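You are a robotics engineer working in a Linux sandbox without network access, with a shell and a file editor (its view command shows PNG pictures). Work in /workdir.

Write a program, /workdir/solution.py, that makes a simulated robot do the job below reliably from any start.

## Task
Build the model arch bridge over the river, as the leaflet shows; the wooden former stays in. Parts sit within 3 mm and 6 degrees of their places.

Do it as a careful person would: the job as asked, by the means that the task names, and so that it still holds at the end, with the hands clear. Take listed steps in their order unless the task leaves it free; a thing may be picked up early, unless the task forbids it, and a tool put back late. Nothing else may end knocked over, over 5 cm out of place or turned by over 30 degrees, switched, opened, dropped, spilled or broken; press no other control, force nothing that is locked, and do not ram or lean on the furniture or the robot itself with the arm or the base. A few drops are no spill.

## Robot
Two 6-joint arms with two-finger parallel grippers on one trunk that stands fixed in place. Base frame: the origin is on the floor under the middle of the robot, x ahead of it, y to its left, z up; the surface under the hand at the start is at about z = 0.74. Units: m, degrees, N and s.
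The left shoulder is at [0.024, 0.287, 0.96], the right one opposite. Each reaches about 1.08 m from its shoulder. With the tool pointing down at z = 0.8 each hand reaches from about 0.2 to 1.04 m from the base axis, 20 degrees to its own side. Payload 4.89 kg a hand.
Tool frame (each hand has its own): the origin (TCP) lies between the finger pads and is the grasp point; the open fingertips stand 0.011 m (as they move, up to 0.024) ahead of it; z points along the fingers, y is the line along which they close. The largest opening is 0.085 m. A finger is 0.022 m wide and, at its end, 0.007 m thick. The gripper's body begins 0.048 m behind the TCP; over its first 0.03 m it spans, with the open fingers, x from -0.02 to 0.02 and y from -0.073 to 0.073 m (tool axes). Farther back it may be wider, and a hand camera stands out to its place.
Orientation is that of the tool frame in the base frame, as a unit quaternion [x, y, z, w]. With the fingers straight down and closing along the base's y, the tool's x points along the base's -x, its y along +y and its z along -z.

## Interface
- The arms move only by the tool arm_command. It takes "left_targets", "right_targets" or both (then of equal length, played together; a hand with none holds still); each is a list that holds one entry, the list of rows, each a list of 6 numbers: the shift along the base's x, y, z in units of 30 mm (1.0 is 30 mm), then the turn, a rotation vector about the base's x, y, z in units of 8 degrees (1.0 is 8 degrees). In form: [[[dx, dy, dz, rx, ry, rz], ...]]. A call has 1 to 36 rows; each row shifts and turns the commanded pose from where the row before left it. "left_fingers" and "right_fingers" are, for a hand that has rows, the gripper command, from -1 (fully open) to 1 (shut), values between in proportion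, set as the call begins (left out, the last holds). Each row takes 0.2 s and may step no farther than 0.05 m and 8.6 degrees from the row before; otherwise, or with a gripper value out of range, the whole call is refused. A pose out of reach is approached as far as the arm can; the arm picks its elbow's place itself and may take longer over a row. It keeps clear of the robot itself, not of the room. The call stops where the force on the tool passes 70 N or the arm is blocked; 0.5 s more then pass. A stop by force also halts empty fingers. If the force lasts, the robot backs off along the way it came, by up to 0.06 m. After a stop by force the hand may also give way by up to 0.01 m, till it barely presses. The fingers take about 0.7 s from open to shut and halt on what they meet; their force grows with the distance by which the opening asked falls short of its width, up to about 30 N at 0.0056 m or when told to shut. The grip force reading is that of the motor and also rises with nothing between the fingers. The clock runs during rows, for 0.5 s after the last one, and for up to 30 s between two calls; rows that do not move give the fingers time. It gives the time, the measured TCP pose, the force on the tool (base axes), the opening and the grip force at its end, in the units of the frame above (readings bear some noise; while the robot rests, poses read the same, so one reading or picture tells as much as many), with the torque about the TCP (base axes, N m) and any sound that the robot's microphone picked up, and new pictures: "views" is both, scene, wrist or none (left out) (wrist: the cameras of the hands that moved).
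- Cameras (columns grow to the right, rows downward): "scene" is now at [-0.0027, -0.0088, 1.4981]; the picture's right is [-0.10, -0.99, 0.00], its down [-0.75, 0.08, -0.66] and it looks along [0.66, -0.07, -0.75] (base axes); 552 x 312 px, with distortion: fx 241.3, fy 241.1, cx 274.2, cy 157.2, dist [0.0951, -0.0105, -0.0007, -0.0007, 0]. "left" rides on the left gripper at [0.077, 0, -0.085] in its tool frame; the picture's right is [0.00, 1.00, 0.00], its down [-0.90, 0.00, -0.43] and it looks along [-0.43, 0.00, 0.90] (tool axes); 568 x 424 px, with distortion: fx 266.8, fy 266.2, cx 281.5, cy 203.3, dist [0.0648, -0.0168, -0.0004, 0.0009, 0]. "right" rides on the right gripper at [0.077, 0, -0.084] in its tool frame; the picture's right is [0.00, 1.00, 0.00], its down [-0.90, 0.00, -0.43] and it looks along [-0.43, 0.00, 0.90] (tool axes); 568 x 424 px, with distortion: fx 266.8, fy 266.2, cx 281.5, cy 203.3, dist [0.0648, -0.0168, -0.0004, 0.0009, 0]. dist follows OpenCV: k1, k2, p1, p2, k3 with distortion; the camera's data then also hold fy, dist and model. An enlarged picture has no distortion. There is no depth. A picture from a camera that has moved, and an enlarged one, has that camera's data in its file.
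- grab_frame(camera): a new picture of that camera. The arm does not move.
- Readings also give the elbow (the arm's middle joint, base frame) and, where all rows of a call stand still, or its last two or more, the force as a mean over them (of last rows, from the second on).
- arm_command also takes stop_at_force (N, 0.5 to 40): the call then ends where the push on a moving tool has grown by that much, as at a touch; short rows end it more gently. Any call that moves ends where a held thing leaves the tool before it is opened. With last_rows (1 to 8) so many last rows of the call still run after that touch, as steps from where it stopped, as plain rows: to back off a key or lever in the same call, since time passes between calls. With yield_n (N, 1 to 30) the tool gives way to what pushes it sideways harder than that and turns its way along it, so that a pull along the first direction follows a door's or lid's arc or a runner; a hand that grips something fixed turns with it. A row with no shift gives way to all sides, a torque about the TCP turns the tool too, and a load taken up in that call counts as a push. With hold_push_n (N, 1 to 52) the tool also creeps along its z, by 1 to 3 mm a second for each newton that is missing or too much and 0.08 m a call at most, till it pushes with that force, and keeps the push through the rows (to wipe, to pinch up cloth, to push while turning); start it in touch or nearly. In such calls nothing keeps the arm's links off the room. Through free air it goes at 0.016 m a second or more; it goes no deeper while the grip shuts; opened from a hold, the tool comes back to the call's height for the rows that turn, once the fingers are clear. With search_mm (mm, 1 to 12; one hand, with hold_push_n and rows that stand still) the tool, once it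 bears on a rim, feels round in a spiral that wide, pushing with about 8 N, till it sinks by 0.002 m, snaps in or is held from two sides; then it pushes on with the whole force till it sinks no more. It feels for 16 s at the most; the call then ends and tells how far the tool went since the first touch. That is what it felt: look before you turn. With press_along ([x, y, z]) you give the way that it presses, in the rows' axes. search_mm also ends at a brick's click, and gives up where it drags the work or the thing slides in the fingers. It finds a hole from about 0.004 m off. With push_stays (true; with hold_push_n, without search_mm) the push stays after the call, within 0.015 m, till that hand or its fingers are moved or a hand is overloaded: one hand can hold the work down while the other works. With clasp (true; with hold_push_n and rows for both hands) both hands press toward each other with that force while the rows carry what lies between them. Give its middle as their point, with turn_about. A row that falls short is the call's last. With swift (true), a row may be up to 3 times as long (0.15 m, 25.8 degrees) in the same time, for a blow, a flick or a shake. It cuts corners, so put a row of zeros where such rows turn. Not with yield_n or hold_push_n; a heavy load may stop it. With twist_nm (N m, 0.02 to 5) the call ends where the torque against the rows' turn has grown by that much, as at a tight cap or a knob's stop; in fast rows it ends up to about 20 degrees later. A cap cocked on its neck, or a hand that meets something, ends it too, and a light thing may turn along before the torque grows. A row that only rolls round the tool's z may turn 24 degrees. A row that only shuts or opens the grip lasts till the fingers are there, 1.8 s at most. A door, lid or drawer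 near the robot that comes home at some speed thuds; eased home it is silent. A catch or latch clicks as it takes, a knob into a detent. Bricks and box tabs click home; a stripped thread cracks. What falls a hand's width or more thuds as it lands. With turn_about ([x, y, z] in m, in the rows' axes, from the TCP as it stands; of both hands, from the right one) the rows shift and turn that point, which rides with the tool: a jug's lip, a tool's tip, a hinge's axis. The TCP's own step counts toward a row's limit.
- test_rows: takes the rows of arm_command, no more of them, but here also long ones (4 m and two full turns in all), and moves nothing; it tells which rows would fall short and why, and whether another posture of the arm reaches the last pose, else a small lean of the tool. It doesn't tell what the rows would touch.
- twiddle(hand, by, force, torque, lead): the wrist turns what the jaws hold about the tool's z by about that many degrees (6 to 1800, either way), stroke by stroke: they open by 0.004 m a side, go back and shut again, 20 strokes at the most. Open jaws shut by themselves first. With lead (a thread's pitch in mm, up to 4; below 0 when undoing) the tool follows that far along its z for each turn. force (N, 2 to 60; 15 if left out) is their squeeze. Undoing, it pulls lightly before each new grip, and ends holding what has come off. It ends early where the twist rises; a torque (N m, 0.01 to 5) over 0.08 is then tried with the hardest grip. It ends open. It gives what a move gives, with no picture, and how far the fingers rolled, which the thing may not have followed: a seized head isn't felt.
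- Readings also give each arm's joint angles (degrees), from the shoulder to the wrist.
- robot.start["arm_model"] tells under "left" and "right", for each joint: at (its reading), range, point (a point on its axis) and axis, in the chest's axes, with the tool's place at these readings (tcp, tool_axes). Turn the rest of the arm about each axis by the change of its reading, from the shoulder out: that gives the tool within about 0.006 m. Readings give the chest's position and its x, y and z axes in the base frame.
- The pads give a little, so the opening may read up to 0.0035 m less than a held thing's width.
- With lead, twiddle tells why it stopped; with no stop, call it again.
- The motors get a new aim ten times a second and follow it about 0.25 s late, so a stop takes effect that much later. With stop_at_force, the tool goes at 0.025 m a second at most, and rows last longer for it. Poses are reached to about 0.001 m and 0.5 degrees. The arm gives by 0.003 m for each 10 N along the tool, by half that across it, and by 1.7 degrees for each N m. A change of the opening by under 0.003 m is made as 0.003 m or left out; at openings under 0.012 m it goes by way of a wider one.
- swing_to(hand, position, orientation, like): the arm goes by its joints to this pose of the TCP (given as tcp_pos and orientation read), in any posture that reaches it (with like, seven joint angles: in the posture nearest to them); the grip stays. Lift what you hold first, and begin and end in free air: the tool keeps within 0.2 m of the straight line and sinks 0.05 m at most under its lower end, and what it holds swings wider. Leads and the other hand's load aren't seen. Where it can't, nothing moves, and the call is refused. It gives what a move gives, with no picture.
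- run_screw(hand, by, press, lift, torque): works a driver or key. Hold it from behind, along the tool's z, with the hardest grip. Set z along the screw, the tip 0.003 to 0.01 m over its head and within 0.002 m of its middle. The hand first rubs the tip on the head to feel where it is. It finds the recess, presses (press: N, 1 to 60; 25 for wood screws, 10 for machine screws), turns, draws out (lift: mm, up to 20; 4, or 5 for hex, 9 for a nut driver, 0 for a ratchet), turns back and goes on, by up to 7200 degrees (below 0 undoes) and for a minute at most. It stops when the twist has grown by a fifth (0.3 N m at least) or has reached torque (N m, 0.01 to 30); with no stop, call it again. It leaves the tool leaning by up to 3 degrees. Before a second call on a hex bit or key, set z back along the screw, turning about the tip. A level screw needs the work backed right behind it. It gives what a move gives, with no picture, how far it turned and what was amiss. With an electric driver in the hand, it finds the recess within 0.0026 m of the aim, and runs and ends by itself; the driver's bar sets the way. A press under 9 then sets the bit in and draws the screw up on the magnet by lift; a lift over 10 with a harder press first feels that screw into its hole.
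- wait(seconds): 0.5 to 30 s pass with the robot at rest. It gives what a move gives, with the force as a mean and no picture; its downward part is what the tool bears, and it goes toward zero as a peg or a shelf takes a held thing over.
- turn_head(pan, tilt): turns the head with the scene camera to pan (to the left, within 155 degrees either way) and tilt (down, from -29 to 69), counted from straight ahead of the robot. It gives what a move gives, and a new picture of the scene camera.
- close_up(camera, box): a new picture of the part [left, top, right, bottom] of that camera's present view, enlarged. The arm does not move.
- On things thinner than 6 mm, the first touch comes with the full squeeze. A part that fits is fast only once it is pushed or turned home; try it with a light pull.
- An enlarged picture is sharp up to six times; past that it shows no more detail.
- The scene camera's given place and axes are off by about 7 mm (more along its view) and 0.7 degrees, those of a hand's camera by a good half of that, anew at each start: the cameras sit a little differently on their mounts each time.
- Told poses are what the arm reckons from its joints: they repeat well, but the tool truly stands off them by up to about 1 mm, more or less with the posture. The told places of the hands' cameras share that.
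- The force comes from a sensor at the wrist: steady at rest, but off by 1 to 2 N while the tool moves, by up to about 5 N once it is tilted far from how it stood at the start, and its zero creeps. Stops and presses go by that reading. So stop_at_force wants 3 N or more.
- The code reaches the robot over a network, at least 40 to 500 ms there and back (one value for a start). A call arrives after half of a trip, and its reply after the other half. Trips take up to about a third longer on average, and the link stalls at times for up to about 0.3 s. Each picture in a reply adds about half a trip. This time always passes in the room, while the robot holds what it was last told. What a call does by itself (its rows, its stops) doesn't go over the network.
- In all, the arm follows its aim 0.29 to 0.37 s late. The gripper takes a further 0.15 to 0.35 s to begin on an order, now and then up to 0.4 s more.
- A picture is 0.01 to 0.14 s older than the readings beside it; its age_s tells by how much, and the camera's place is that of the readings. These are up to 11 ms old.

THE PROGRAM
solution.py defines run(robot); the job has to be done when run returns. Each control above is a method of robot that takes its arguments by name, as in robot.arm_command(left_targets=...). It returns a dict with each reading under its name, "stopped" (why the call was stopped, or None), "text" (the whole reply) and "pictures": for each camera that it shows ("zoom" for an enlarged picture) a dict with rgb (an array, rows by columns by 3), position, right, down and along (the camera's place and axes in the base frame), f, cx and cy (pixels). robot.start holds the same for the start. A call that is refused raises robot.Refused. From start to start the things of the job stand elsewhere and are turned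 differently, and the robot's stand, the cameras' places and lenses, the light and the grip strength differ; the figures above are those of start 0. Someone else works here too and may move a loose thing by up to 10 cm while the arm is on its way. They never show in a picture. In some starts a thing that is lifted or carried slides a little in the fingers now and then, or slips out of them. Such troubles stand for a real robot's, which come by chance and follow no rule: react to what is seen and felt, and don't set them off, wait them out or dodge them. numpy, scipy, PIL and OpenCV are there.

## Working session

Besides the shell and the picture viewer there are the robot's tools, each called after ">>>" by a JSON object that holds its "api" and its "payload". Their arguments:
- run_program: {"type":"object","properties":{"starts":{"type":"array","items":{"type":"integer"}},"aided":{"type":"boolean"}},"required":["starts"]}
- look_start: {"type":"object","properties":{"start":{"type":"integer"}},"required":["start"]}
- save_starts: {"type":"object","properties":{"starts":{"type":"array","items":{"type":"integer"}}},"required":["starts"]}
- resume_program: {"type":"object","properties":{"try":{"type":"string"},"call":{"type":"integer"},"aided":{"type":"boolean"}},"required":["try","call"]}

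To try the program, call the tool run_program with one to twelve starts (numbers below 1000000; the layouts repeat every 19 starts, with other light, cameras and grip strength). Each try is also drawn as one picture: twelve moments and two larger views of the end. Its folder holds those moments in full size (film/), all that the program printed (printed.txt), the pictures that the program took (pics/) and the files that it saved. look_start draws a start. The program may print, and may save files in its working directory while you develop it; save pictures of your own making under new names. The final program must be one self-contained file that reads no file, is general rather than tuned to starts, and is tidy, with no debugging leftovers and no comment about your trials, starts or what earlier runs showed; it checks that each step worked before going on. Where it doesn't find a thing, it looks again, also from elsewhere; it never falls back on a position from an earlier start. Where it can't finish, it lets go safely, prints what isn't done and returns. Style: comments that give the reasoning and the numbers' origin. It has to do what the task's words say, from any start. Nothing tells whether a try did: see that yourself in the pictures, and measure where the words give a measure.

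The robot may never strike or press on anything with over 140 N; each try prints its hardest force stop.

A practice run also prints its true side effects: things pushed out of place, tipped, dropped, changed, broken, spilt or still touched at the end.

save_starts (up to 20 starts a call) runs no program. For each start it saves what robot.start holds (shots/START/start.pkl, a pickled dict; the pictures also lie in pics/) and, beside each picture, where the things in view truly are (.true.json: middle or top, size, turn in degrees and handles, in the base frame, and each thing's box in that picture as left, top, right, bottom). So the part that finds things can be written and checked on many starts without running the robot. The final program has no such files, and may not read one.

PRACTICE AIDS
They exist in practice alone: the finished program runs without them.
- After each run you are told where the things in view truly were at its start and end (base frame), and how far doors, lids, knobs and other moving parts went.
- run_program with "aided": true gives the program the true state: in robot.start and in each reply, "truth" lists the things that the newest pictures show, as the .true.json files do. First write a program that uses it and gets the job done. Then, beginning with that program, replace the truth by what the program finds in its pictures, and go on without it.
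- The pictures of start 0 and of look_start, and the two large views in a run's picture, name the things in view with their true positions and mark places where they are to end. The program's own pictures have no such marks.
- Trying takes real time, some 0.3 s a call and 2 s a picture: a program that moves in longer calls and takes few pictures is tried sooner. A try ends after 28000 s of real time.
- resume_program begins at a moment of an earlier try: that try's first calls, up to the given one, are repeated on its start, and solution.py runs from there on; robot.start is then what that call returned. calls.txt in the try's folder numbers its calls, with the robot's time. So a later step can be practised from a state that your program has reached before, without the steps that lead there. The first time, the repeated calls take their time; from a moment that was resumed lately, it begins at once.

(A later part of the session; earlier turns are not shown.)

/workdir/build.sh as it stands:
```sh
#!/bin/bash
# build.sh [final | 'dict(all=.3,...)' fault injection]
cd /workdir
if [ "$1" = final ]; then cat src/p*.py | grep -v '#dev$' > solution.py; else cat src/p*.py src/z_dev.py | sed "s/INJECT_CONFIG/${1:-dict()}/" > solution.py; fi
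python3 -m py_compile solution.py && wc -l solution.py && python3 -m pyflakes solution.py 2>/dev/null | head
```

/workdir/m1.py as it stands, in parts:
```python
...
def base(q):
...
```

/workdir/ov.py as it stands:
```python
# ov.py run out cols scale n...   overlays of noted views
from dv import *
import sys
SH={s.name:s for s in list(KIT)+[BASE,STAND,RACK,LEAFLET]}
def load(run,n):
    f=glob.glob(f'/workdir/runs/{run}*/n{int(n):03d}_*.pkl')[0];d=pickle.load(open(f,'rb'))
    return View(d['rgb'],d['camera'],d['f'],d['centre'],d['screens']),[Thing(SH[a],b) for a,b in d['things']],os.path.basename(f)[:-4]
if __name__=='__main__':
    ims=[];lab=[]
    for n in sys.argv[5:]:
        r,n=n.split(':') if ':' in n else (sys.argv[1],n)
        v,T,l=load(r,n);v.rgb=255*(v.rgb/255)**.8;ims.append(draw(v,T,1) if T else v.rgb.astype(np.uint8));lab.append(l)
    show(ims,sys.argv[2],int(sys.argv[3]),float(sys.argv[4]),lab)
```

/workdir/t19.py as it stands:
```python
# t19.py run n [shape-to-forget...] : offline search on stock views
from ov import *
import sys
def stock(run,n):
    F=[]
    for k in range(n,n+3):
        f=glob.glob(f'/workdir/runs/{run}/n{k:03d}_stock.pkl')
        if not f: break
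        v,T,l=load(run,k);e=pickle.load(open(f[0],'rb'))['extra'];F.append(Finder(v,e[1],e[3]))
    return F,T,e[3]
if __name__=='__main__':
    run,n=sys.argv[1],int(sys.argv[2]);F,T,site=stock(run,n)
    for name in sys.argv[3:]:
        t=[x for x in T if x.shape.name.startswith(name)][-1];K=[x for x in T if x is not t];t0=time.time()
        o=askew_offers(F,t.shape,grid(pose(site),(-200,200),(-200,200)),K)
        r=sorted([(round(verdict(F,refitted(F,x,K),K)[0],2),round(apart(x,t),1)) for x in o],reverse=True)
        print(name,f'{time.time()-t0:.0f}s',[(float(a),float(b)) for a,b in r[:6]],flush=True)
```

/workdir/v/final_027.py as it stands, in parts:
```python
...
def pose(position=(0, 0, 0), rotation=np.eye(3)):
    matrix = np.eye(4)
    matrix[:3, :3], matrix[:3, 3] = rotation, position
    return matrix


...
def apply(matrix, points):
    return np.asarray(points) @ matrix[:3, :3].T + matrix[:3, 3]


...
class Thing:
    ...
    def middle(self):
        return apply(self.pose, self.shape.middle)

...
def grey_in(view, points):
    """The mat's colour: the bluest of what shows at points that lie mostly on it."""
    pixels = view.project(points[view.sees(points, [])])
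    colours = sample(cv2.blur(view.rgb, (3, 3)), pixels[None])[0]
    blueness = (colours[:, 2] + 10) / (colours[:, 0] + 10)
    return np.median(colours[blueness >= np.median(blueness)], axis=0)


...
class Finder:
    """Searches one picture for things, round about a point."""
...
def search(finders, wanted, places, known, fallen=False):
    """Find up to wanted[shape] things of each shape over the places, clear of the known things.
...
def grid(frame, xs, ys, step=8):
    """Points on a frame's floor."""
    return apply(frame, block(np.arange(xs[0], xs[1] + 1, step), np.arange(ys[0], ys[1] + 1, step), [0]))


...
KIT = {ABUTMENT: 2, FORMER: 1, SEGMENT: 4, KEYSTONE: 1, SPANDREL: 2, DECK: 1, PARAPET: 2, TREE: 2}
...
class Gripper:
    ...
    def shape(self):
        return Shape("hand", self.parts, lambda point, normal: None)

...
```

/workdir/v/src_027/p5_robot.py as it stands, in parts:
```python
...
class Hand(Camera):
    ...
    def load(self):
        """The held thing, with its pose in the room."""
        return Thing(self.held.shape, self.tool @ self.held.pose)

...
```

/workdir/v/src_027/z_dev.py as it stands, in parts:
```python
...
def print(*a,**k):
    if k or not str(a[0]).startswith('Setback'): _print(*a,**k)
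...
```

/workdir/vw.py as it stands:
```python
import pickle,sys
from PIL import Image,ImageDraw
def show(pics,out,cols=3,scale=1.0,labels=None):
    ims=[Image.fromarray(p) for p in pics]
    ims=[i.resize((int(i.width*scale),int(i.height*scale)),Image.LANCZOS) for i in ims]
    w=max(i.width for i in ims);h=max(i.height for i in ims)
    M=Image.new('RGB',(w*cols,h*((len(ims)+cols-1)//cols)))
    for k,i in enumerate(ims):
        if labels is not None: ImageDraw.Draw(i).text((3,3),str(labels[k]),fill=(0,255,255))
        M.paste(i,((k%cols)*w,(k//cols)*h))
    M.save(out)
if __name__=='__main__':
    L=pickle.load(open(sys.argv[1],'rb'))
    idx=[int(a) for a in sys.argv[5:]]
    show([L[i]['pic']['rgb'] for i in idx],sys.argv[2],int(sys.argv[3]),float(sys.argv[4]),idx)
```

```bash
cd /workdir && cat > t38.py <<'E'
# t38.py run cols scale n... : the program's own pictures
import sys,glob,json,numpy as np
from PIL import Image
from vw import show
d=glob.glob('runs/'+sys.argv[1]+'*')[0]
if len(sys.argv)==2 or sys.argv[2]=='-':
    a,b=(int(x) for x in sys.argv[3:5]) if len(sys.argv)>2 else (0,9999)
    o=[]
    for f in sorted(glob.glob(d+'/pics/*_zoom.json'),key=lambda f:int(f.split('/')[-1].split('_')[0])):
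        n=int(f.split('/')[-1].split('_')[0]);j=json.load(open(f));p=np.array(j['position'])*1000;al=np.array(j['along'])
        if a<=n<=b and p[2]<1400: o.append('%d:%d,%d,h%d'%(n,*(p+al*(760-p[2])/al[2])[:2],p[2]-740))
    print(*o)
else:
    show([np.array(Image.open(glob.glob(f'{d}/pics/{int(n):03d}_zoom.png')[0]).convert('RGB')) for n in sys.argv[4:]],'v/o.png',int(sys.argv[2]),float(sys.argv[3]),sys.argv[4:])
E
cat runs/027_start70/pics/992_zoom.json | head -c 500; echo; python3 t38.py 027_start70 - 280 900
```

```text
{"position": [0.5823, -0.058, 0.905], "right": [0.7915, 0.5966, -0.1331], "down": [0.5981, -0.7109, 0.37], "along": [0.1261, -0.3724, -0.9195], "f": 515.2, "cx": 289.7, "cy": 239.1, "age_s": 0.033}
284:558,-136,h133 289:802,-70,h216 297:804,-67,h238 302:896,132,h129 307:805,-104,h192 315:806,-119,h214 319:786,99,h165 324:805,4,h194 332:807,14,h218 338:782,-298,h164 344:824,-191,h358 345:824,-191,h358 346:824,-191,h358 347:823,-191,h358 350:821,-162,h341 351:821,-162,h341 352:821,-162,h341 353:821,-162,h341 366:895,-10,h423 367:895,-10,h423 368:895,-10,h423 369:895,-10,h423 372:919,-137,h422 373:919,-137,h422 374:919,-137,h422 375:919,-137,h422 379:807,222,h431 380:807,222,h431 381:807,222,h431 382:807,222,h431 385:804,-383,h430 386:804,-383,h430 387:804,-383,h430 388:804,-383,h430 392:629,49,h430 393:629,49,h430 394:629,49,h430 395:629,49,h430 398:626,-209,h429 399:626,-209,h429 400:626,-209,h429 401:626,-209,h429 403:682,-380,h292 404:682,-380,h292 405:682,-380,h292 406:682,-380,h292 410:680,-354,h278 411:680,-354,h278 413:680,-354,h278 414:680,-354,h278 420:788,-281,h116 425:602,-264,h167 434:603,-278,h191 436:603,-50,h123 441:803,-216,h219 449:804,-223,h242 455:942,-61,h169 460:806,-125,h248 468:807,-129,h271 472:871,201,h157 481:918,237,h351 482:918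,237,h351 483:918,237,h351 484:918,237,h351 489:918,178,h319 490:918,178,h319 491:918,178,h319 492:918,178,h319 503:894,-12,h423 504:894,-12,h423 505:894,-12,h423 506:894,-12,h423 510:920,-136,h423 511:920,-136,h423 512:919,-136,h423 513:920,-136,h423 516:805,223,h432 517:805,223,h432 518:805,223,h432 519:805,223,h432 522:845,-111,h357 523:845,-111,h357 524:845,-111,h357 525:845,-111,h357 529:856,-71,h343 530:856,-71,h343 531:856,-71,h343 532:856,-71,h343 538:870,198,h158 540:864,197,h158 548:917,224,h350 549:917,224,h350 550:917,224,h350 551:917,224,h350 555:911,180,h319 556:911,180,h319 557:911,180,h319 558:911,180,h319 569:894,-13,h424 570:894,-13,h424 571:894,-12,h424 572:894,-12,h424 575:919,-135,h423 576:919,-135,h423 577:919,-135,h423 578:919,-135,h423 582:807,224,h431 583:807,224,h431 584:807,224,h431 585:807,224,h431 588:846,-112,h357 589:846,-112,h357 590:846,-112,h357 591:846,-112,h357 594:853,-69,h344 595:853,-69,h344 596:853,-69,h344 597:853,-69,h344 602:854,197,h181 610:919,237,h350 611:920,237,h350 612:920,237,h350 613:920,237,h350 616:913,168,h319 617:913,168,h319 618:913,168,h319 619:913,168,h319 630:893,-12,h423 631:893,-12,h423 632:893,-12,h423 633:893,-12,h423 637:921,-137,h423 638:921,-137,h423 639:921,-137,h423 640:921,-137,h423 644:844,-111,h356 645:844,-111,h356 646:844,-111,h356 647:844,-111,h356 650:852,-68,h343 651:852,-69,h343 652:852,-68,h343 653:852,-68,h343 658:847,195,h149 664:786,-76,h236 673:787,-88,h258 677:710,-388,h140 683:817,-375,h357 684:817,-375,h357 685:817,-375,h357 686:817,-375,h357 692:814,-358,h316 693:814,-358,h316 694:814,-358,h316 695:814,-358,h316 710:896,-11,h424 711:896,-11,h424 712:896,-11,h424 713:896,-11,h424 716:919,-136,h422 717:919,-136,h422 718:919,-136,h422 719:919,-136,h422 722:805,222,h432 723:805,222,h432 724:805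,222,h432 725:805,222,h432 728:803,-383,h430 729:803,-383,h430 730:803,-383,h430 731:803,-383,h430 735:630,50,h430 736:630,50,h430 737:630,50,h430 738:630,50,h430 741:626,-208,h430 742:626,-208,h430 743:626,-208,h430 744:626,-208,h430 746:681,-351,h292 747:681,-351,h292 748:681,-351,h292 749:681,-351,h292 753:678,-318,h292 754:678,-318,h292 755:678,-318,h292 756:678,-318,h292 764:828,-187,h291 765:828,-187,h291 766:828,-187,h291 767:828,-187,h291 770:826,-160,h280 771:826,-160,h280 772:826,-160,h280 773:826,-160,h280 780:844,-110,h357 781:844,-110,h357 782:844,-110,h357 783:844,-110,h357 786:852,-71,h344 787:852,-71,h344 788:852,-71,h344 789:852,-71,h344 794:827,-395,h141 800:473,-107,h146 805:574,-210,h178 814:506,-120,h138 822:524,-120,h163 826:541,-119,h147 831:822,-54,h236 836:822,-52,h236 844:824,-41,h258 847:929,-233,h210 853:945,-214,h331 854:945,-214,h331 855:945,-214,h331 856:945,-214,h331 861:937,-171,h321 862:937,-171,h321 863:937,-171,h321 864:937,-171,h321 876:894,-10,h424 877:894,-10,h424 878:894,-10,h424 879:894,-10,h424 882:921,-136,h422 883:921,-136,h422 884:921,-136,h422 885:921,-136,h422 888:805,223,h431 889:805,223,h431 890:805,223,h431 891:805,223,h431 894:802,-381,h429 895:802,-381,h429 896:802,-381,h429 897:802,-381,h429 900:630,50,h430
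```

```bash
cd /workdir && python3 t38.py 027_start70 4 0.56 338 420 472 538 540 602 658 677 794 800 805 814 822 826 831 847
```

```text
(no output)
```

View /workdir/v/o.png

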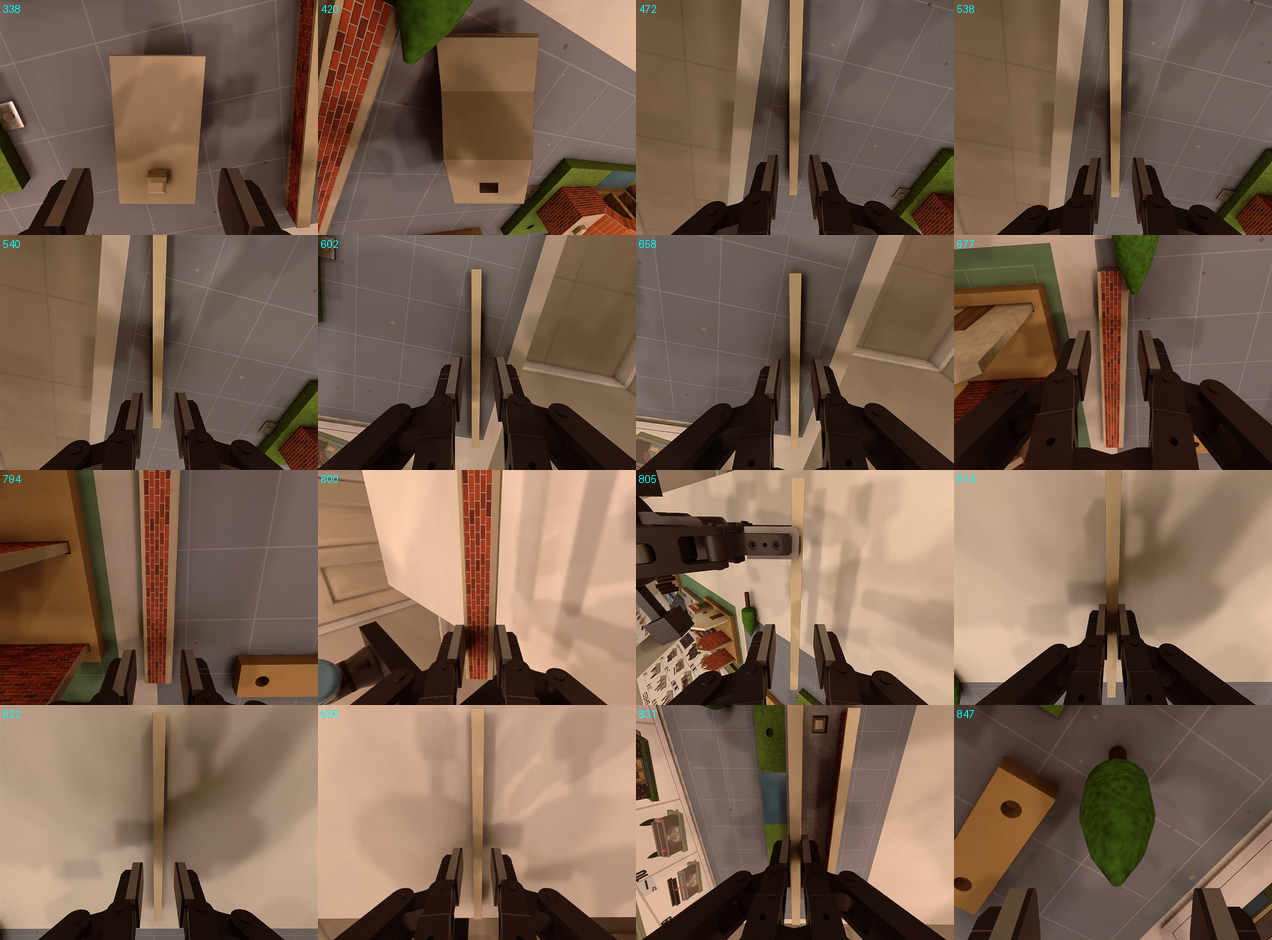

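```bash
cd /workdir && sed -n 455,480p runs/027_start70/calls.txt | tr '\n' ';'; echo; ls runs/027_start70/pics | grep json | sed 's/_zoom.json//' | sort -n | awk '$1>454 && $1<490' | tr '\n' ' '; echo; grep -h " shut " runs/02[0-6]*/log.txt | awk '$6<10{print $5}' | sort -n | uniq -c | tr '\n' ';'; echo;  grep -h " shut " runs/02[0-6]*/log.txt | awk '{d=$5-$6; if (d<-1.5||d>1.5) print $5,$6}' | tr '\n' ';'
```

```text
455 1384.4 s close_up;456 1384.8 s close_up;457 1402.0 s arm_command;458 1408.8 s arm_command;459 1409.0 s close_up;460 1409.4 s close_up;461 1409.8 s close_up;462 1410.2 s close_up;463 1429.1 s arm_command;464 1437.3 s arm_command;465 1437.5 s close_up;466 1437.9 s close_up;467 1438.3 s close_up;468 1438.7 s close_up;469 1456.7 s arm_command;470 1463.7 s arm_command;471 1464.0 s close_up;472 1464.4 s close_up;473 1464.8 s close_up;474 1465.2 s close_up;475 1472.6 s arm_command;476 1479.7 s arm_command;477 1480.0 s close_up;478 1480.3 s close_up;479 1480.8 s close_up;480 1481.2 s close_up;
455 460 461 468 469 472 481 482 483 484 489 
      9 8.30;     51 8.40;     10 8.50;      6 8.60;      1 8.70;      2 8.80;      1 8.90;
0.00 17.80;0.00 17.80;0.00 17.80;0.00 17.80;32.90 29.80;37.50 29.80;37.50 29.80;29.60 31.20;
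```

```bash
cd /workdir && python3 - <<'E'
import glob
C=[l.split() for l in open('runs/027_start70/calls.txt')]
cu=[c for c in C if c[-1]=='close_up'];P=sorted(int(f.split('/')[-1].split('_')[0]) for f in glob.glob('runs/027_start70/pics/*_zoom.json'))
print(len(cu),len(P));M=dict(zip(P,cu))
for p in (472,538,540,602,658):
    k=int(M[p][0]);print(p,*[' '.join(c[:2])+c[-1][:3]+';' for c in C[k-2:k+8]])
E
```

```text
488 488
472 422 1300.2arm; 423 1300.4clo; 424 1302.2arm; 425 1304.7arm; 426 1306.9arm; 427 1309.2arm; 428 1310.7arm; 429 1318.9arm; 430 1321.0arm; 431 1321.3clo;
538 485 1509.7arm; 486 1510.1clo; 487 1522.0arm; 488 1522.3clo; 489 1524.1arm; 490 1526.8arm; 491 1529.1arm; 492 1531.4arm; 493 1533.0arm; 494 1541.2arm;
540 487 1522.0arm; 488 1522.3clo; 489 1524.1arm; 490 1526.8arm; 491 1529.1arm; 492 1531.4arm; 493 1533.0arm; 494 1541.2arm; 495 1542.7arm; 496 1542.9clo;
602 547 1728.2arm; 548 1728.5clo; 549 1730.4arm; 550 1733.1arm; 551 1735.3arm; 552 1737.4arm; 553 1738.9arm; 554 1743.1arm; 555 1743.4clo; 556 1743.8clo;
658 601 1897.0arm; 602 1897.2clo; 603 1899.0arm; 604 1901.5arm; 605 1903.8arm; 606 1912.8arm; 607 1915.3arm; 608 1915.6clo; 609 1916.0clo; 610 1918.0arm;
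```

```bash
cd /workdir && cat > solution.py <<'E'
import numpy as np
def run(robot):
    s=robot.start
    for k in s:
        if k not in('pictures','arm_model','text','truth'): print(k,s[k])
    print([t for t in s.get('truth',[]) if 'parapet' in t['name']])
    for i in range(3):
        r=robot.wait(seconds=.5);print(r['left_opening'],r['left_finger_force'],r['right_opening'],r['right_finger_force'])
    for c in('left','right'): robot.grab_frame(camera=c)
E
```

```text
(no output)
```

>>> {"api": "resume_program", "payload": {"try": "027_start70", "call": 426, "aided": true}}

```text
start 70: the program ran to its end; ended at 1312 s after 5 calls; force stops 0; side effects: none; picture: runs/028_start70/film.png
truly, at the start (base frame, m): brick abutment middle [0.628, 0.183, 0.765], turned -2.0 degrees; curved brick spandrel middle [0.783, 0.098, 0.763], turned 7.0 degrees; brick abutment middle [0.604, -0.248, 0.765], turned -152.0 degrees; curved brick spandrel middle [0.786, -0.3, 0.763], turned 167.0 degrees; wooden arch former middle [0.575, 0.046, 0.77], turned 82.0 degrees; brick arch segment middle [0.685, 0.053, 0.749], turned -64.0 degrees; brick arch segment middle [0.558, -0.118, 0.749], turned -80.0 degrees; brick arch segment middle [0.629, -0.171, 0.749], turned -69.0 degrees; brick arch segment middle [0.663, -0.085, 0.749], turned -40.0 degrees; keystone middle [0.914, 0.137, 0.749], turned -166.0 degrees; road deck middle [0.933, -0.029, 0.746], turned 104.0 degrees; parapet wall middle [0.893, 0.205, 0.751], turned 12.0 degrees; parapet wall middle [0.791, -0.387, 0.751], turned 175.0 degrees; model poplar tree middle [0.687, -0.336, 0.791], turned -42.0 degrees; model poplar tree middle [0.913, -0.206, 0.791], turned -123.0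 degrees; plastered partition middle [0.711, -0.483, 0.79], turned -90.0 degrees
truly, at the end (base frame, m): brick abutment middle [0.806, 0.0, 0.773], turned 90.0 degrees; curved brick spandrel middle [0.806, -0.012, 0.815], turned 90.0 degrees; brick abutment middle [0.806, -0.16, 0.773], turned -90.0 degrees; curved brick spandrel middle [0.806, -0.148, 0.815], turned -90.0 degrees; wooden arch former middle [0.806, -0.08, 0.78], turned 90.0 degrees; brick arch segment middle [0.805, -0.107, 0.813], turned 90.0 degrees; brick arch segment middle [0.805, -0.053, 0.813], turned -90.0 degrees; brick arch segment middle [0.806, -0.128, 0.797], turned -90.0 degrees; brick arch segment middle [0.806, -0.032, 0.797], turned -90.0 degrees; keystone middle [0.805, -0.08, 0.819], turned 90.0 degrees; road deck middle [0.806, -0.08, 0.834], turned 90.0 degrees; parapet wall middle [0.893, 0.205, 0.751], turned 12.0 degrees; parapet wall middle [0.791, -0.396, 0.744], turned 176.0 degrees; model poplar tree middle [0.654, -0.373, 0.755], turned -91.0 degrees; model poplar tree middle [0.913, -0.206, 0.791], turned -123.0 degrees; bridge leaflet middle [1.099, -0.08, 0.873], turned -90.0 degrees
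stopped None
clock 1306.9
left_tcp_pos [0.8632, 0.1982, 0.7903]
left_orientation [0.993, 0.109, -0.033, 0.002]
left_wrist_force [0.4, -0.3, 0.2]
left_mean force [0.51, -0.12, 0.01]
left_torque [0.03, 0.06, 0.05]
left_opening 0.0
left_finger_force 22.4
left_joint angles [5.9, 60.1, 0.0, 49.8, 106.3, 89.0, -161.5]
left_elbow [0.4261, 0.3748, 1.1719]
right_tcp_pos [0.4001, -0.5807, 1.0793]
right_orientation [-0.002, 1.0, 0.001, -0.002]
right_wrist_force [-0.5, 0.7, -0.1]
right_mean force [-0.6, 0.64, 0.07]
right_torque [-0.1, -0.06, -0.01]
right_opening 0.0572
right_finger_force 0.0
right_joint angles [-46.1, -18.9, 0.0, 114.8, 95.8, 90.1, -46.3]
right_elbow [-0.0302, -0.316, 1.3618]
left joints allow a turn about the tool's z of [10.0, -330.0]
chest position [0.0001, -0.0001, 0.96]
chest axes [[1.0, 0.0, 0.0], [0.0, 1.0, 0.0], [0.0, 0.0, 1.0]]
head pan, tilt [-0.1, 46.0]
[{'name': 'parapet wall', 'centre': [0.893, 0.205, 0.751], 'size': [0.2, 0.009, 0.022], 'yaw': 12.0, 'tilt': 0, 'foot_top_z': [0.74, 0.762]}, {'name': 'parapet wall', 'centre': [0.791, -0.396, 0.744], 'size': [0.2, 0.009, 0.022], 'yaw': 176.0, 'tilt': 89, 'foot_top_z': [0.74, 0.749]}]
0.0 22.6 0.0572 0.0
0.0 22.5 0.0572 0.0
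0.0 23.0 0.0572 0.1
```

```bash
cd /workdir && ./build.sh final && cmp solution.py v/final_027.py; cat t21.py; cat > t39.py <<'E'
# t39.py run.. : ghosts = what the survey pictures (one hand + head) give when one part too many is wanted
from ov import *
for run in sys.argv[1:]:
    F=[]
    for f in sorted(glob.glob(f'/workdir/runs/{run}/n*_survey.pkl')):
        v,T,l=load(run,int(f.split('/')[-1][1:4]));base=T[0]
        F.append(Finder(v,grey_in(v,grid(base.pose,(-170,170),(-120,100))),base.middle))
    for side,f in zip((-1,1),F[:2]):
        about=apply(base.pose,(170*side,20,0))
        found=search([f,F[-1]],{s:1 for s in KIT},grid(pose(about),(-220,220),(-220,220)),T,fallen=True)
        for t in found:
            if t.score>.55:
                tw=min((o for o in T if o.shape is t.shape),key=lambda o:norm(o.middle-t.middle))
                print(run,side,t.shape.name,'%.2f'%t.score,t.middle.round(),'twin',(t.middle-tw.middle).round(),flush=True)
E
(time python3 t39.py 026_start51 026_start52 026_start62 026_start63) > v/g1.txt 2>&1 &
python3 t39.py 026_start64 026_start65 026_start66 026_start67 > v/g2.txt 2>&1; wait; cat v/g1.txt v/g2.txt
```

```text
2235 solution.py
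# t21.py run:n ... : take_stock offline on stock views, then plan
from t19 import *
from t13 import *
def case(run,n):
    F,T,site=stock(run,n)
    e=pickle.load(open(glob.glob(f'/workdir/runs/{run}/n{n:03d}_stock.pkl')[0],'rb'))['extra'];nf,nl=e[4:6]
    b=Builder(Fake());b.base=T[0];b.fixtures=T[:nf];b.loose=T[nf:nf+nl];b.lay_out()
    for t in T[nf+nl:]:
        b.built.append(Thing(t.shape,min((s for sh,se in b.steps if sh is t.shape for s in se),key=lambda s:norm(s-t.pose))))
    it=iter([[f] for f in F] if len(F)==3 else [[]]*(3-len(F))+[[f] for f in F]);b.hand_finder=b.head_finder=lambda *a:list(next(it));b.outlooks=lambda:iter(());_c=b.close_outlook(site,200);b.close_outlook=lambda s,z:(_c[0],grid(pose(np.r_[s[:2],b.table]),(-z,z),(-z,z)))
    return b,site
if __name__=='__main__':
  for a in sys.argv[1:]:
    run,n=a.split(':');b,site=case(run,int(n));L0=[(t.shape,t.middle) for t in b.loose];B0=list(b.built);t0=time.time();b.take_stock(site)
    print(a,f'{time.time()-t0:.0f}s','new:',*[f'{t.shape.name[:9]} {t.score:.2f} {t.middle.round()} r{rest_of(t)};' for t in b.loose if not any(s is t.shape and norm(m-t.middle)<5 for s,m in L0)],
      'unbuilt:',*[t.shape.name[:6] for t in B0 if t not in b.built],'missing:',*[s.name[:6] for s in b.missing()],end=' ',flush=True)
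    if os.environ.get('P'):
        t0=time.time();b.carry=lambda m:print('carry',m.thing.shape.name,m.side,round(m.cost),m.goal[:3,3].round(),end='');b.drag=lambda t,s,tool,sl,p:print('drag',s,tool[:3,3].round(),tool[:3,2].round(2),sl.round(),end='');b.hand_over=lambda t,s,*a:print('handover',s,end='')
        try: b.next_part()
        except Trouble as e: print(e,end='')
        print(f' {time.time()-t0:.0f}s',end='')
    print(flush=True)
026_start51 -1 parapet 0.62 [ 795. -385.  770.] twin [ 4.  3. 19.]
026_start51 -1 keystone 0.63 [ 770. -288.  783.] twin [-143. -425.   34.]
026_start51 1 parapet 0.69 [880. 202. 765.] twin [-12.  -3.  14.]
026_start51 1 deck 0.60 [927. -26. 763.] twin [-6.  4. 16.]
026_start51 1 arch segment 0.67 [797. 101. 781.] twin [112.  48.  32.]
026_start51 1 keystone 0.57 [625. 172. 790.] twin [-288.   36.   40.]
026_start52 -1 deck 0.64 [ 991. -111.  755.] twin [-9. -1.  9.]
026_start52 -1 parapet 0.59 [ 837. -378.  772.] twin [-25.   6.  21.]
026_start52 -1 arch segment 0.58 [750. -47. 759.] twin [-0. -5. 10.]
026_start52 1 tree 0.78 [ 653. -119.  817.] twin [-25.   4.  26.]
026_start52 1 deck 0.57 [ 986. -110.  756.] twin [-14.   0.  10.]
026_start52 1 arch segment 0.74 [856. 139. 787.] twin [107.  93.  38.]
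026_start52 1 keystone 0.69 [1075.  -40.  765.] twin [ 74. 279.  15.]
026_start62 -1 parapet 0.58 [996. -48. 756.] twin [ 17. 206.   6.]
026_start62 -1 keystone 0.61 [ 802. -184.  783.] twin [ 139. -282.   34.]
026_start62 1 parapet 0.66 [905. 306. 763.] twin [-0. -0. 12.]
026_start62 1 deck 0.58 [932.  24. 756.] twin [-5.  0. 10.]
026_start62 1 keystone 0.66 [715. 252. 789.] twin [ 52. 155.  40.]
026_start63 -1 deck 0.71 [528.  90. 771.] twin [-17.  -0.  24.]
026_start63 -1 parapet 0.73 [ 764. -237.  769.] twin [-9.  7. 17.]
026_start63 -1 arch segment 0.55 [507. -99. 792.] twin [-93.  40.  42.]
026_start63 1 arch segment 0.81 [665. 253. 791.] twin [ 2. 67. 41.]
026_start63 1 keystone 0.62 [759. 267. 783.] twin [ 98. 148.  33.]

real	8m21.529s
user	8m17.906s
sys	0m0.383s
026_start64 -1 parapet 0.58 [ 734. -340.  768.] twin [ 2.  4. 17.]
026_start64 -1 deck 0.55 [ 908. -111.  769.] twin [-30.  -2.  22.]
026_start64 1 parapet 0.56 [835. 268. 769.] twin [-11.  -5.  18.]
026_start65 -1 parapet 0.57 [ 629. -146.  763.] twin [ 5.  4. 13.]
026_start65 -1 tree 0.57 [792. -12. 810.] twin [-23.   0.  20.]
026_start65 -1 keystone 0.62 [754. -81. 781.] twin [  80. -269.   33.]
026_start65 1 parapet 0.80 [740. 410. 762.] twin [-13.  -5.  11.]
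026_start65 1 deck 0.60 [880.  91. 751.] twin [-1.  3.  6.]
026_start65 1 keystone 0.59 [953. 221. 768.] twin [278.  33.  20.]
026_start66 -1 arch segment 0.65 [ 950. -174.  758.] twin [-12.   2.   9.]
026_start66 -1 former 0.55 [ 689. -335.  804.] twin [-187. -549.   33.]
026_start66 -1 keystone 0.61 [ 625. -250.  765.] twin [-14.   5.  16.]
026_start66 1 deck 0.57 [883.  23. 752.] twin [-6.  0.  6.]
026_start66 1 arch segment 0.64 [665. 188. 790.] twin [111. -25.  41.]
026_start67 -1 parapet 0.82 [ 595. -264.  769.] twin [ 3.  2. 17.]
026_start67 -1 deck 0.59 [856.   8. 754.] twin [-2. 11.  7.]
026_start67 -1 keystone 0.68 [ 507. -184.  762.] twin [-9.  5. 13.]
026_start67 -1 arch segment 0.59 [480. -63. 760.] twin [ 5. -2. 11.]
026_start67 1 parapet 0.73 [726. 318. 765.] twin [-6. -2. 14.]
026_start67 1 deck 0.61 [854.   1. 758.] twin [-5.  4. 12.]
026_start67 1 arch segment 0.63 [889. 247. 777.] twin [-20.  -3.  28.]
026_start67 1 keystone 0.56 [738. 344. 754.] twin [222. 533.   5.]
```

```bash
cd /workdir && cat t19.py | head -30; cat v/cases.txt | tr '\n' ' ' | cut -c1-1500; echo; cat v/ra.txt v/rb.txt | cut -c1-150 | head -70
```

```text
# t19.py run n [shape-to-forget...] : offline search on stock views
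from ov import *
import sys
def stock(run,n):
    F=[]
    for k in range(n,n+3):
        f=glob.glob(f'/workdir/runs/{run}/n{k:03d}_stock.pkl')
        if not f: break
        v,T,l=load(run,k);e=pickle.load(open(f[0],'rb'))['extra'];F.append(Finder(v,e[1],e[3]))
    return F,T,e[3]
if __name__=='__main__':
    run,n=sys.argv[1],int(sys.argv[2]);F,T,site=stock(run,n)
    for name in sys.argv[3:]:
        t=[x for x in T if x.shape.name.startswith(name)][-1];K=[x for x in T if x is not t];t0=time.time()
        o=askew_offers(F,t.shape,grid(pose(site),(-200,200),(-200,200)),K)
        r=sorted([(round(verdict(F,refitted(F,x,K),K)[0],2),round(apart(x,t),1)) for x in o],reverse=True)
        print(name,f'{time.time()-t0:.0f}s',[(float(a),float(b)) for a,b in r[:6]],flush=True)
015_start12:46 015_start12:89 015_start12:102 015_start14:31 015_start14:96 015_start14:114 015_start18:94 015_start2:92 016_start23:16 016_start23:32 016_start23:57 016_start23:82 016_start23:106 016_start25:26 016_start25:39 016_start25:64 016_start25:74 016_start25:98 016_start25:127 016_start26:26 016_start26:36 016_start26:40 016_start26:49 016_start26:54 016_start26:78 016_start26:117 016_start27:16 016_start27:21 016_start27:31 016_start27:39 016_start27:53 016_start27:82 016_start27:131 017_start28:19 017_start28:28 017_start28:38 017_start28:43 017_start28:63 017_start29:26 017_start29:54 017_start29:63 017_start29:92 017_start29:116 017_start30:19 017_start30:43 017_start30:48 017_start30:57 017_start30:62 017_start30:70 017_start30:80 017_start30:110 017_start30:149 017_start32:41 017_start32:60 017_start32:84 017_start32:108 018_start24:16 018_start24:66 018_start36:21 018_start36:71 018_start36:80 018_start36:87 018_start36:95 018_start36:103 018_start36:131 

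015_start12:46 12s new: arch segm 0.84 [658.  47. 749.] r0; unbuilt: missing: 
015_start12:89 3s new: unbuilt: missing: 
015_start12:102 4s new: unbuilt: missing: 
015_start14:31 20s new: arch segm 0.72 [747.  45. 749.] r0; unbuilt: missing: 
015_start14:96 14s new: tree 0.70 [ 548. -118.  755.] r1; unbuilt: missing: 
015_start14:114 4s new: unbuilt: missing: 
015_start18:94 4s new: unbuilt: missing: 
015_start2:92 3s new: unbuilt: missing: 
016_start23:16 37s new: abutment 0.88 [ 720. -196.  765.] r0; spandrel 0.80 [ 813. -223.  763.] r0; unbuilt: missing: 
016_start23:32 20s new: former 0.91 [682.  -4. 770.] r0; unbuilt: missing: 
016_start23:57 13s new: arch segm 0.85 [806.  -3. 813.] r0; unbuilt: missing: 
016_start23:82 19s new: parapet 0.82 [805.  44. 851.] r0; unbuilt: missing: 
016_start23:106 5s new: unbuilt: missing: 
016_start25:26 19s new: former 0.81 [877. 230. 756.] r2; unbuilt: missing: 
016_start25:39 17s new: former 0.89 [513. 326. 789.] r1; unbuilt: missing: 
016_start25:64 13s new: arch segm 0.82 [769.  96. 812.] r0; unbuilt: missing: 
016_start25:74 14s new: keystone 0.79 [681. 117. 749.] r0; unbuilt: missing: 
016_start25:98 50s new: deck 0.90 [667. 102. 792.] r0; arch segm 0.93 [770.  43. 813.] r0; keystone 0.90 [891.  94. 749.] r3; arch segm 0.74 [802.  99
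016_start25:127 33s new: arch segm 0.85 [770.  43. 813.] r0; keystone 0.92 [890.  96. 749.] r3; arch segm 0.72 [802.  99. 763.] r0; unbuilt: arch s ar
016_start26:26 15s new: abutment 0.80 [740. 147. 765.] r0; unbuilt: missing: 
016_start26:36 19s new: former 0.93 [806. -30. 780.] r0; unbuilt: missing: 
016_start26:40 5s new: unbuilt: missing: 
016_start26:49 12s new: arch segm 0.87 [548. -20. 749.] r3; unbuilt: missing: 
016_start26:54 11s new: arch segm 0.88 [697.  10. 749.] r0; unbuilt: missing: 
016_start26:78 12s new: keystone 0.92 [806. -30. 819.] r0; unbuilt: missing: 
016_start26:117 4s new: unbuilt: missing: 
016_start27:16 11s new: tree 0.77 [619. -11. 754.] r1; unbuilt: missing: 
016_start27:21 16s new: abutment 0.76 [564. 230. 762.] r3; unbuilt: missing: 
016_start27:31 17s new: abutment 0.78 [492. 275. 762.] r3; unbuilt: missing: 
016_start27:39 3s new: unbuilt: missing: 
016_start27:53 14s new: keystone 0.87 [671. 181. 749.] r0; arch segm 0.91 [675. 239. 749.] r3; unbuilt: missing: 
016_start27:82 14s new: keystone 0.85 [671. 181. 749.] r0; unbuilt: missing: 
016_start27:131 3s new: unbuilt: missing: 
017_start28:19 3s new: unbuilt: missing: 
017_start28:28 17s new: abutment 0.77 [754. 190. 766.] r0; unbuilt: missing: 
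017_start28:38 20s new: former 0.92 [756.  20. 780.] r0; unbuilt: missing: 
017_start28:43 12s new: arch segm 0.86 [608. -97. 749.] r0; unbuilt: missing: 
017_start28:63 12s new: arch segm 0.82 [807. -21. 764.] r3; unbuilt: missing: 
017_start29:26 17s new: former 0.86 [855. 199. 756.] r2; unbuilt: missing: 
017_start29:54 11s new: arch segm 0.85 [587. -66. 749.] r0; arch segm 0.90 [708. -28. 797.] r1; unbuilt: arch s missing: 
017_start29:63 2s new: unbuilt: missing: 
017_start29:92 19s new: deck 0.91 [707.  20. 834.] r0; unbuilt: missing: 
017_start29:116 6s new: unbuilt: missing: 
017_start30:19 3s new: unbuilt: missing: 
017_start30:43 13s new: unbuilt: missing: abutme 
017_start30:48 3s new: unbuilt: missing: 
017_start30:57 13s new: former 0.90 [869. -21. 783.] r3; unbuilt: missing: 
017_start30:62 14s new: former 0.90 [869. -21. 782.] r3; unbuilt: missing: 
017_start30:70 18s new: former 0.85 [439. 227. 788.] r1; unbuilt: missing: 
017_start30:80 11s new: arch segm 0.84 [586.  54. 749.] r0; unbuilt: missing: 
017_start30:110 22s new: spandrel 0.84 [422. -27. 763.] r0; unbuilt: missing: 
017_start30:149 5s new: unbuilt: missing: 
017_start32:41 10s new: arch segm 0.92 [ 709. -211.  750.] r3; unbuilt: missing: 
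017_start32:60 12s new: keystone 0.93 [863. 136. 754.] r5; unbuilt: missing: 
017_start32:84 20s new: deck 0.88 [807. -80. 835.] r0; unbuilt: missing: 
017_start32:108 5s new: unbuilt: missing: 
018_start24:16 14s new: abutment 0.90 [ 532. -191.  766.] r0; unbuilt: missing: 
018_start24:66 20s new: spandrel 0.81 [ 810. -202.  763.] r0; unbuilt: missing: 
018_start36:21 15s new: abutment 0.90 [621. 301. 765.] r0; unbuilt: missing: 
018_start36:71 37s new: deck 0.88 [834. 127. 753.] r0; spandrel 0.85 [704.  51. 815.] r0; arch segm 0.89 [699. 147. 813.] r0; arch segm 0.78 [699.  93
018_start36:80 4s new: arch segm 0.81 [699. 147. 812.] r0; arch segm 0.89 [699.  93. 813.] r0; unbuilt: arch s arch s missing: 
018_start36:87 2s new: arch segm 0.88 [700.  92. 812.] r0; unbuilt: arch s missing: 
018_start36:95 2s new: unbuilt: missing: 
018_start36:103 4s new: unbuilt: missing: 
018_start36:131 20s new: parapet 0.81 [699. 334. 744.] r1; unbuilt: missing: 
```

```bash
cd /workdir && cmp solution.py v/final_027.py && wc -l solution.py && ls && ls v | tail -50
```

```text
2235 solution.py
__pycache__
body.py
build.sh
cal0.pkl
cams.pkl
data.py
devlib.py
dv.py
ed.py
exp1.py
kin.py
leaf.pkl
lg.sh
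m1.py
m2.py
meas.py
mont.py
mount0.pkl
o1.txt
o2.txt
ov.py
pics
runs
shots
solution.py
src
start0
t1.py
t10.py
t11.py
t12.py
t13.py
t14.py
t15.py
t16.py
t17.py
t18.py
t19.py
t2.py
t20.py
t21.py
t22.py
t23.py
t24.py
t25.py
t26.py
t27.py
t28.py
t29.py
t3.py
t30.py
t31.py
t32.py
t33.py
t34.py
t35.py
t36.py
t37.py
t38.py
t39.py
t4.py
t5.py
t6.py
t7.py
t8.py
t9.py
tr.py
tt.py
v
vw.py
a.png
a.txt
b.png
b.txt
c.txt
case28.pkl
cases.txt
final_027.py
g1.txt
g2.txt
l0.png
l1.png
lg.txt
o.png
o2.png
r1.txt
r2.txt
ra.txt
rb.txt
sol_012.py
sol_020.py
src_012
src_014
src_018
src_020
src_022
src_025
src_027
t0.png
t14.png
```

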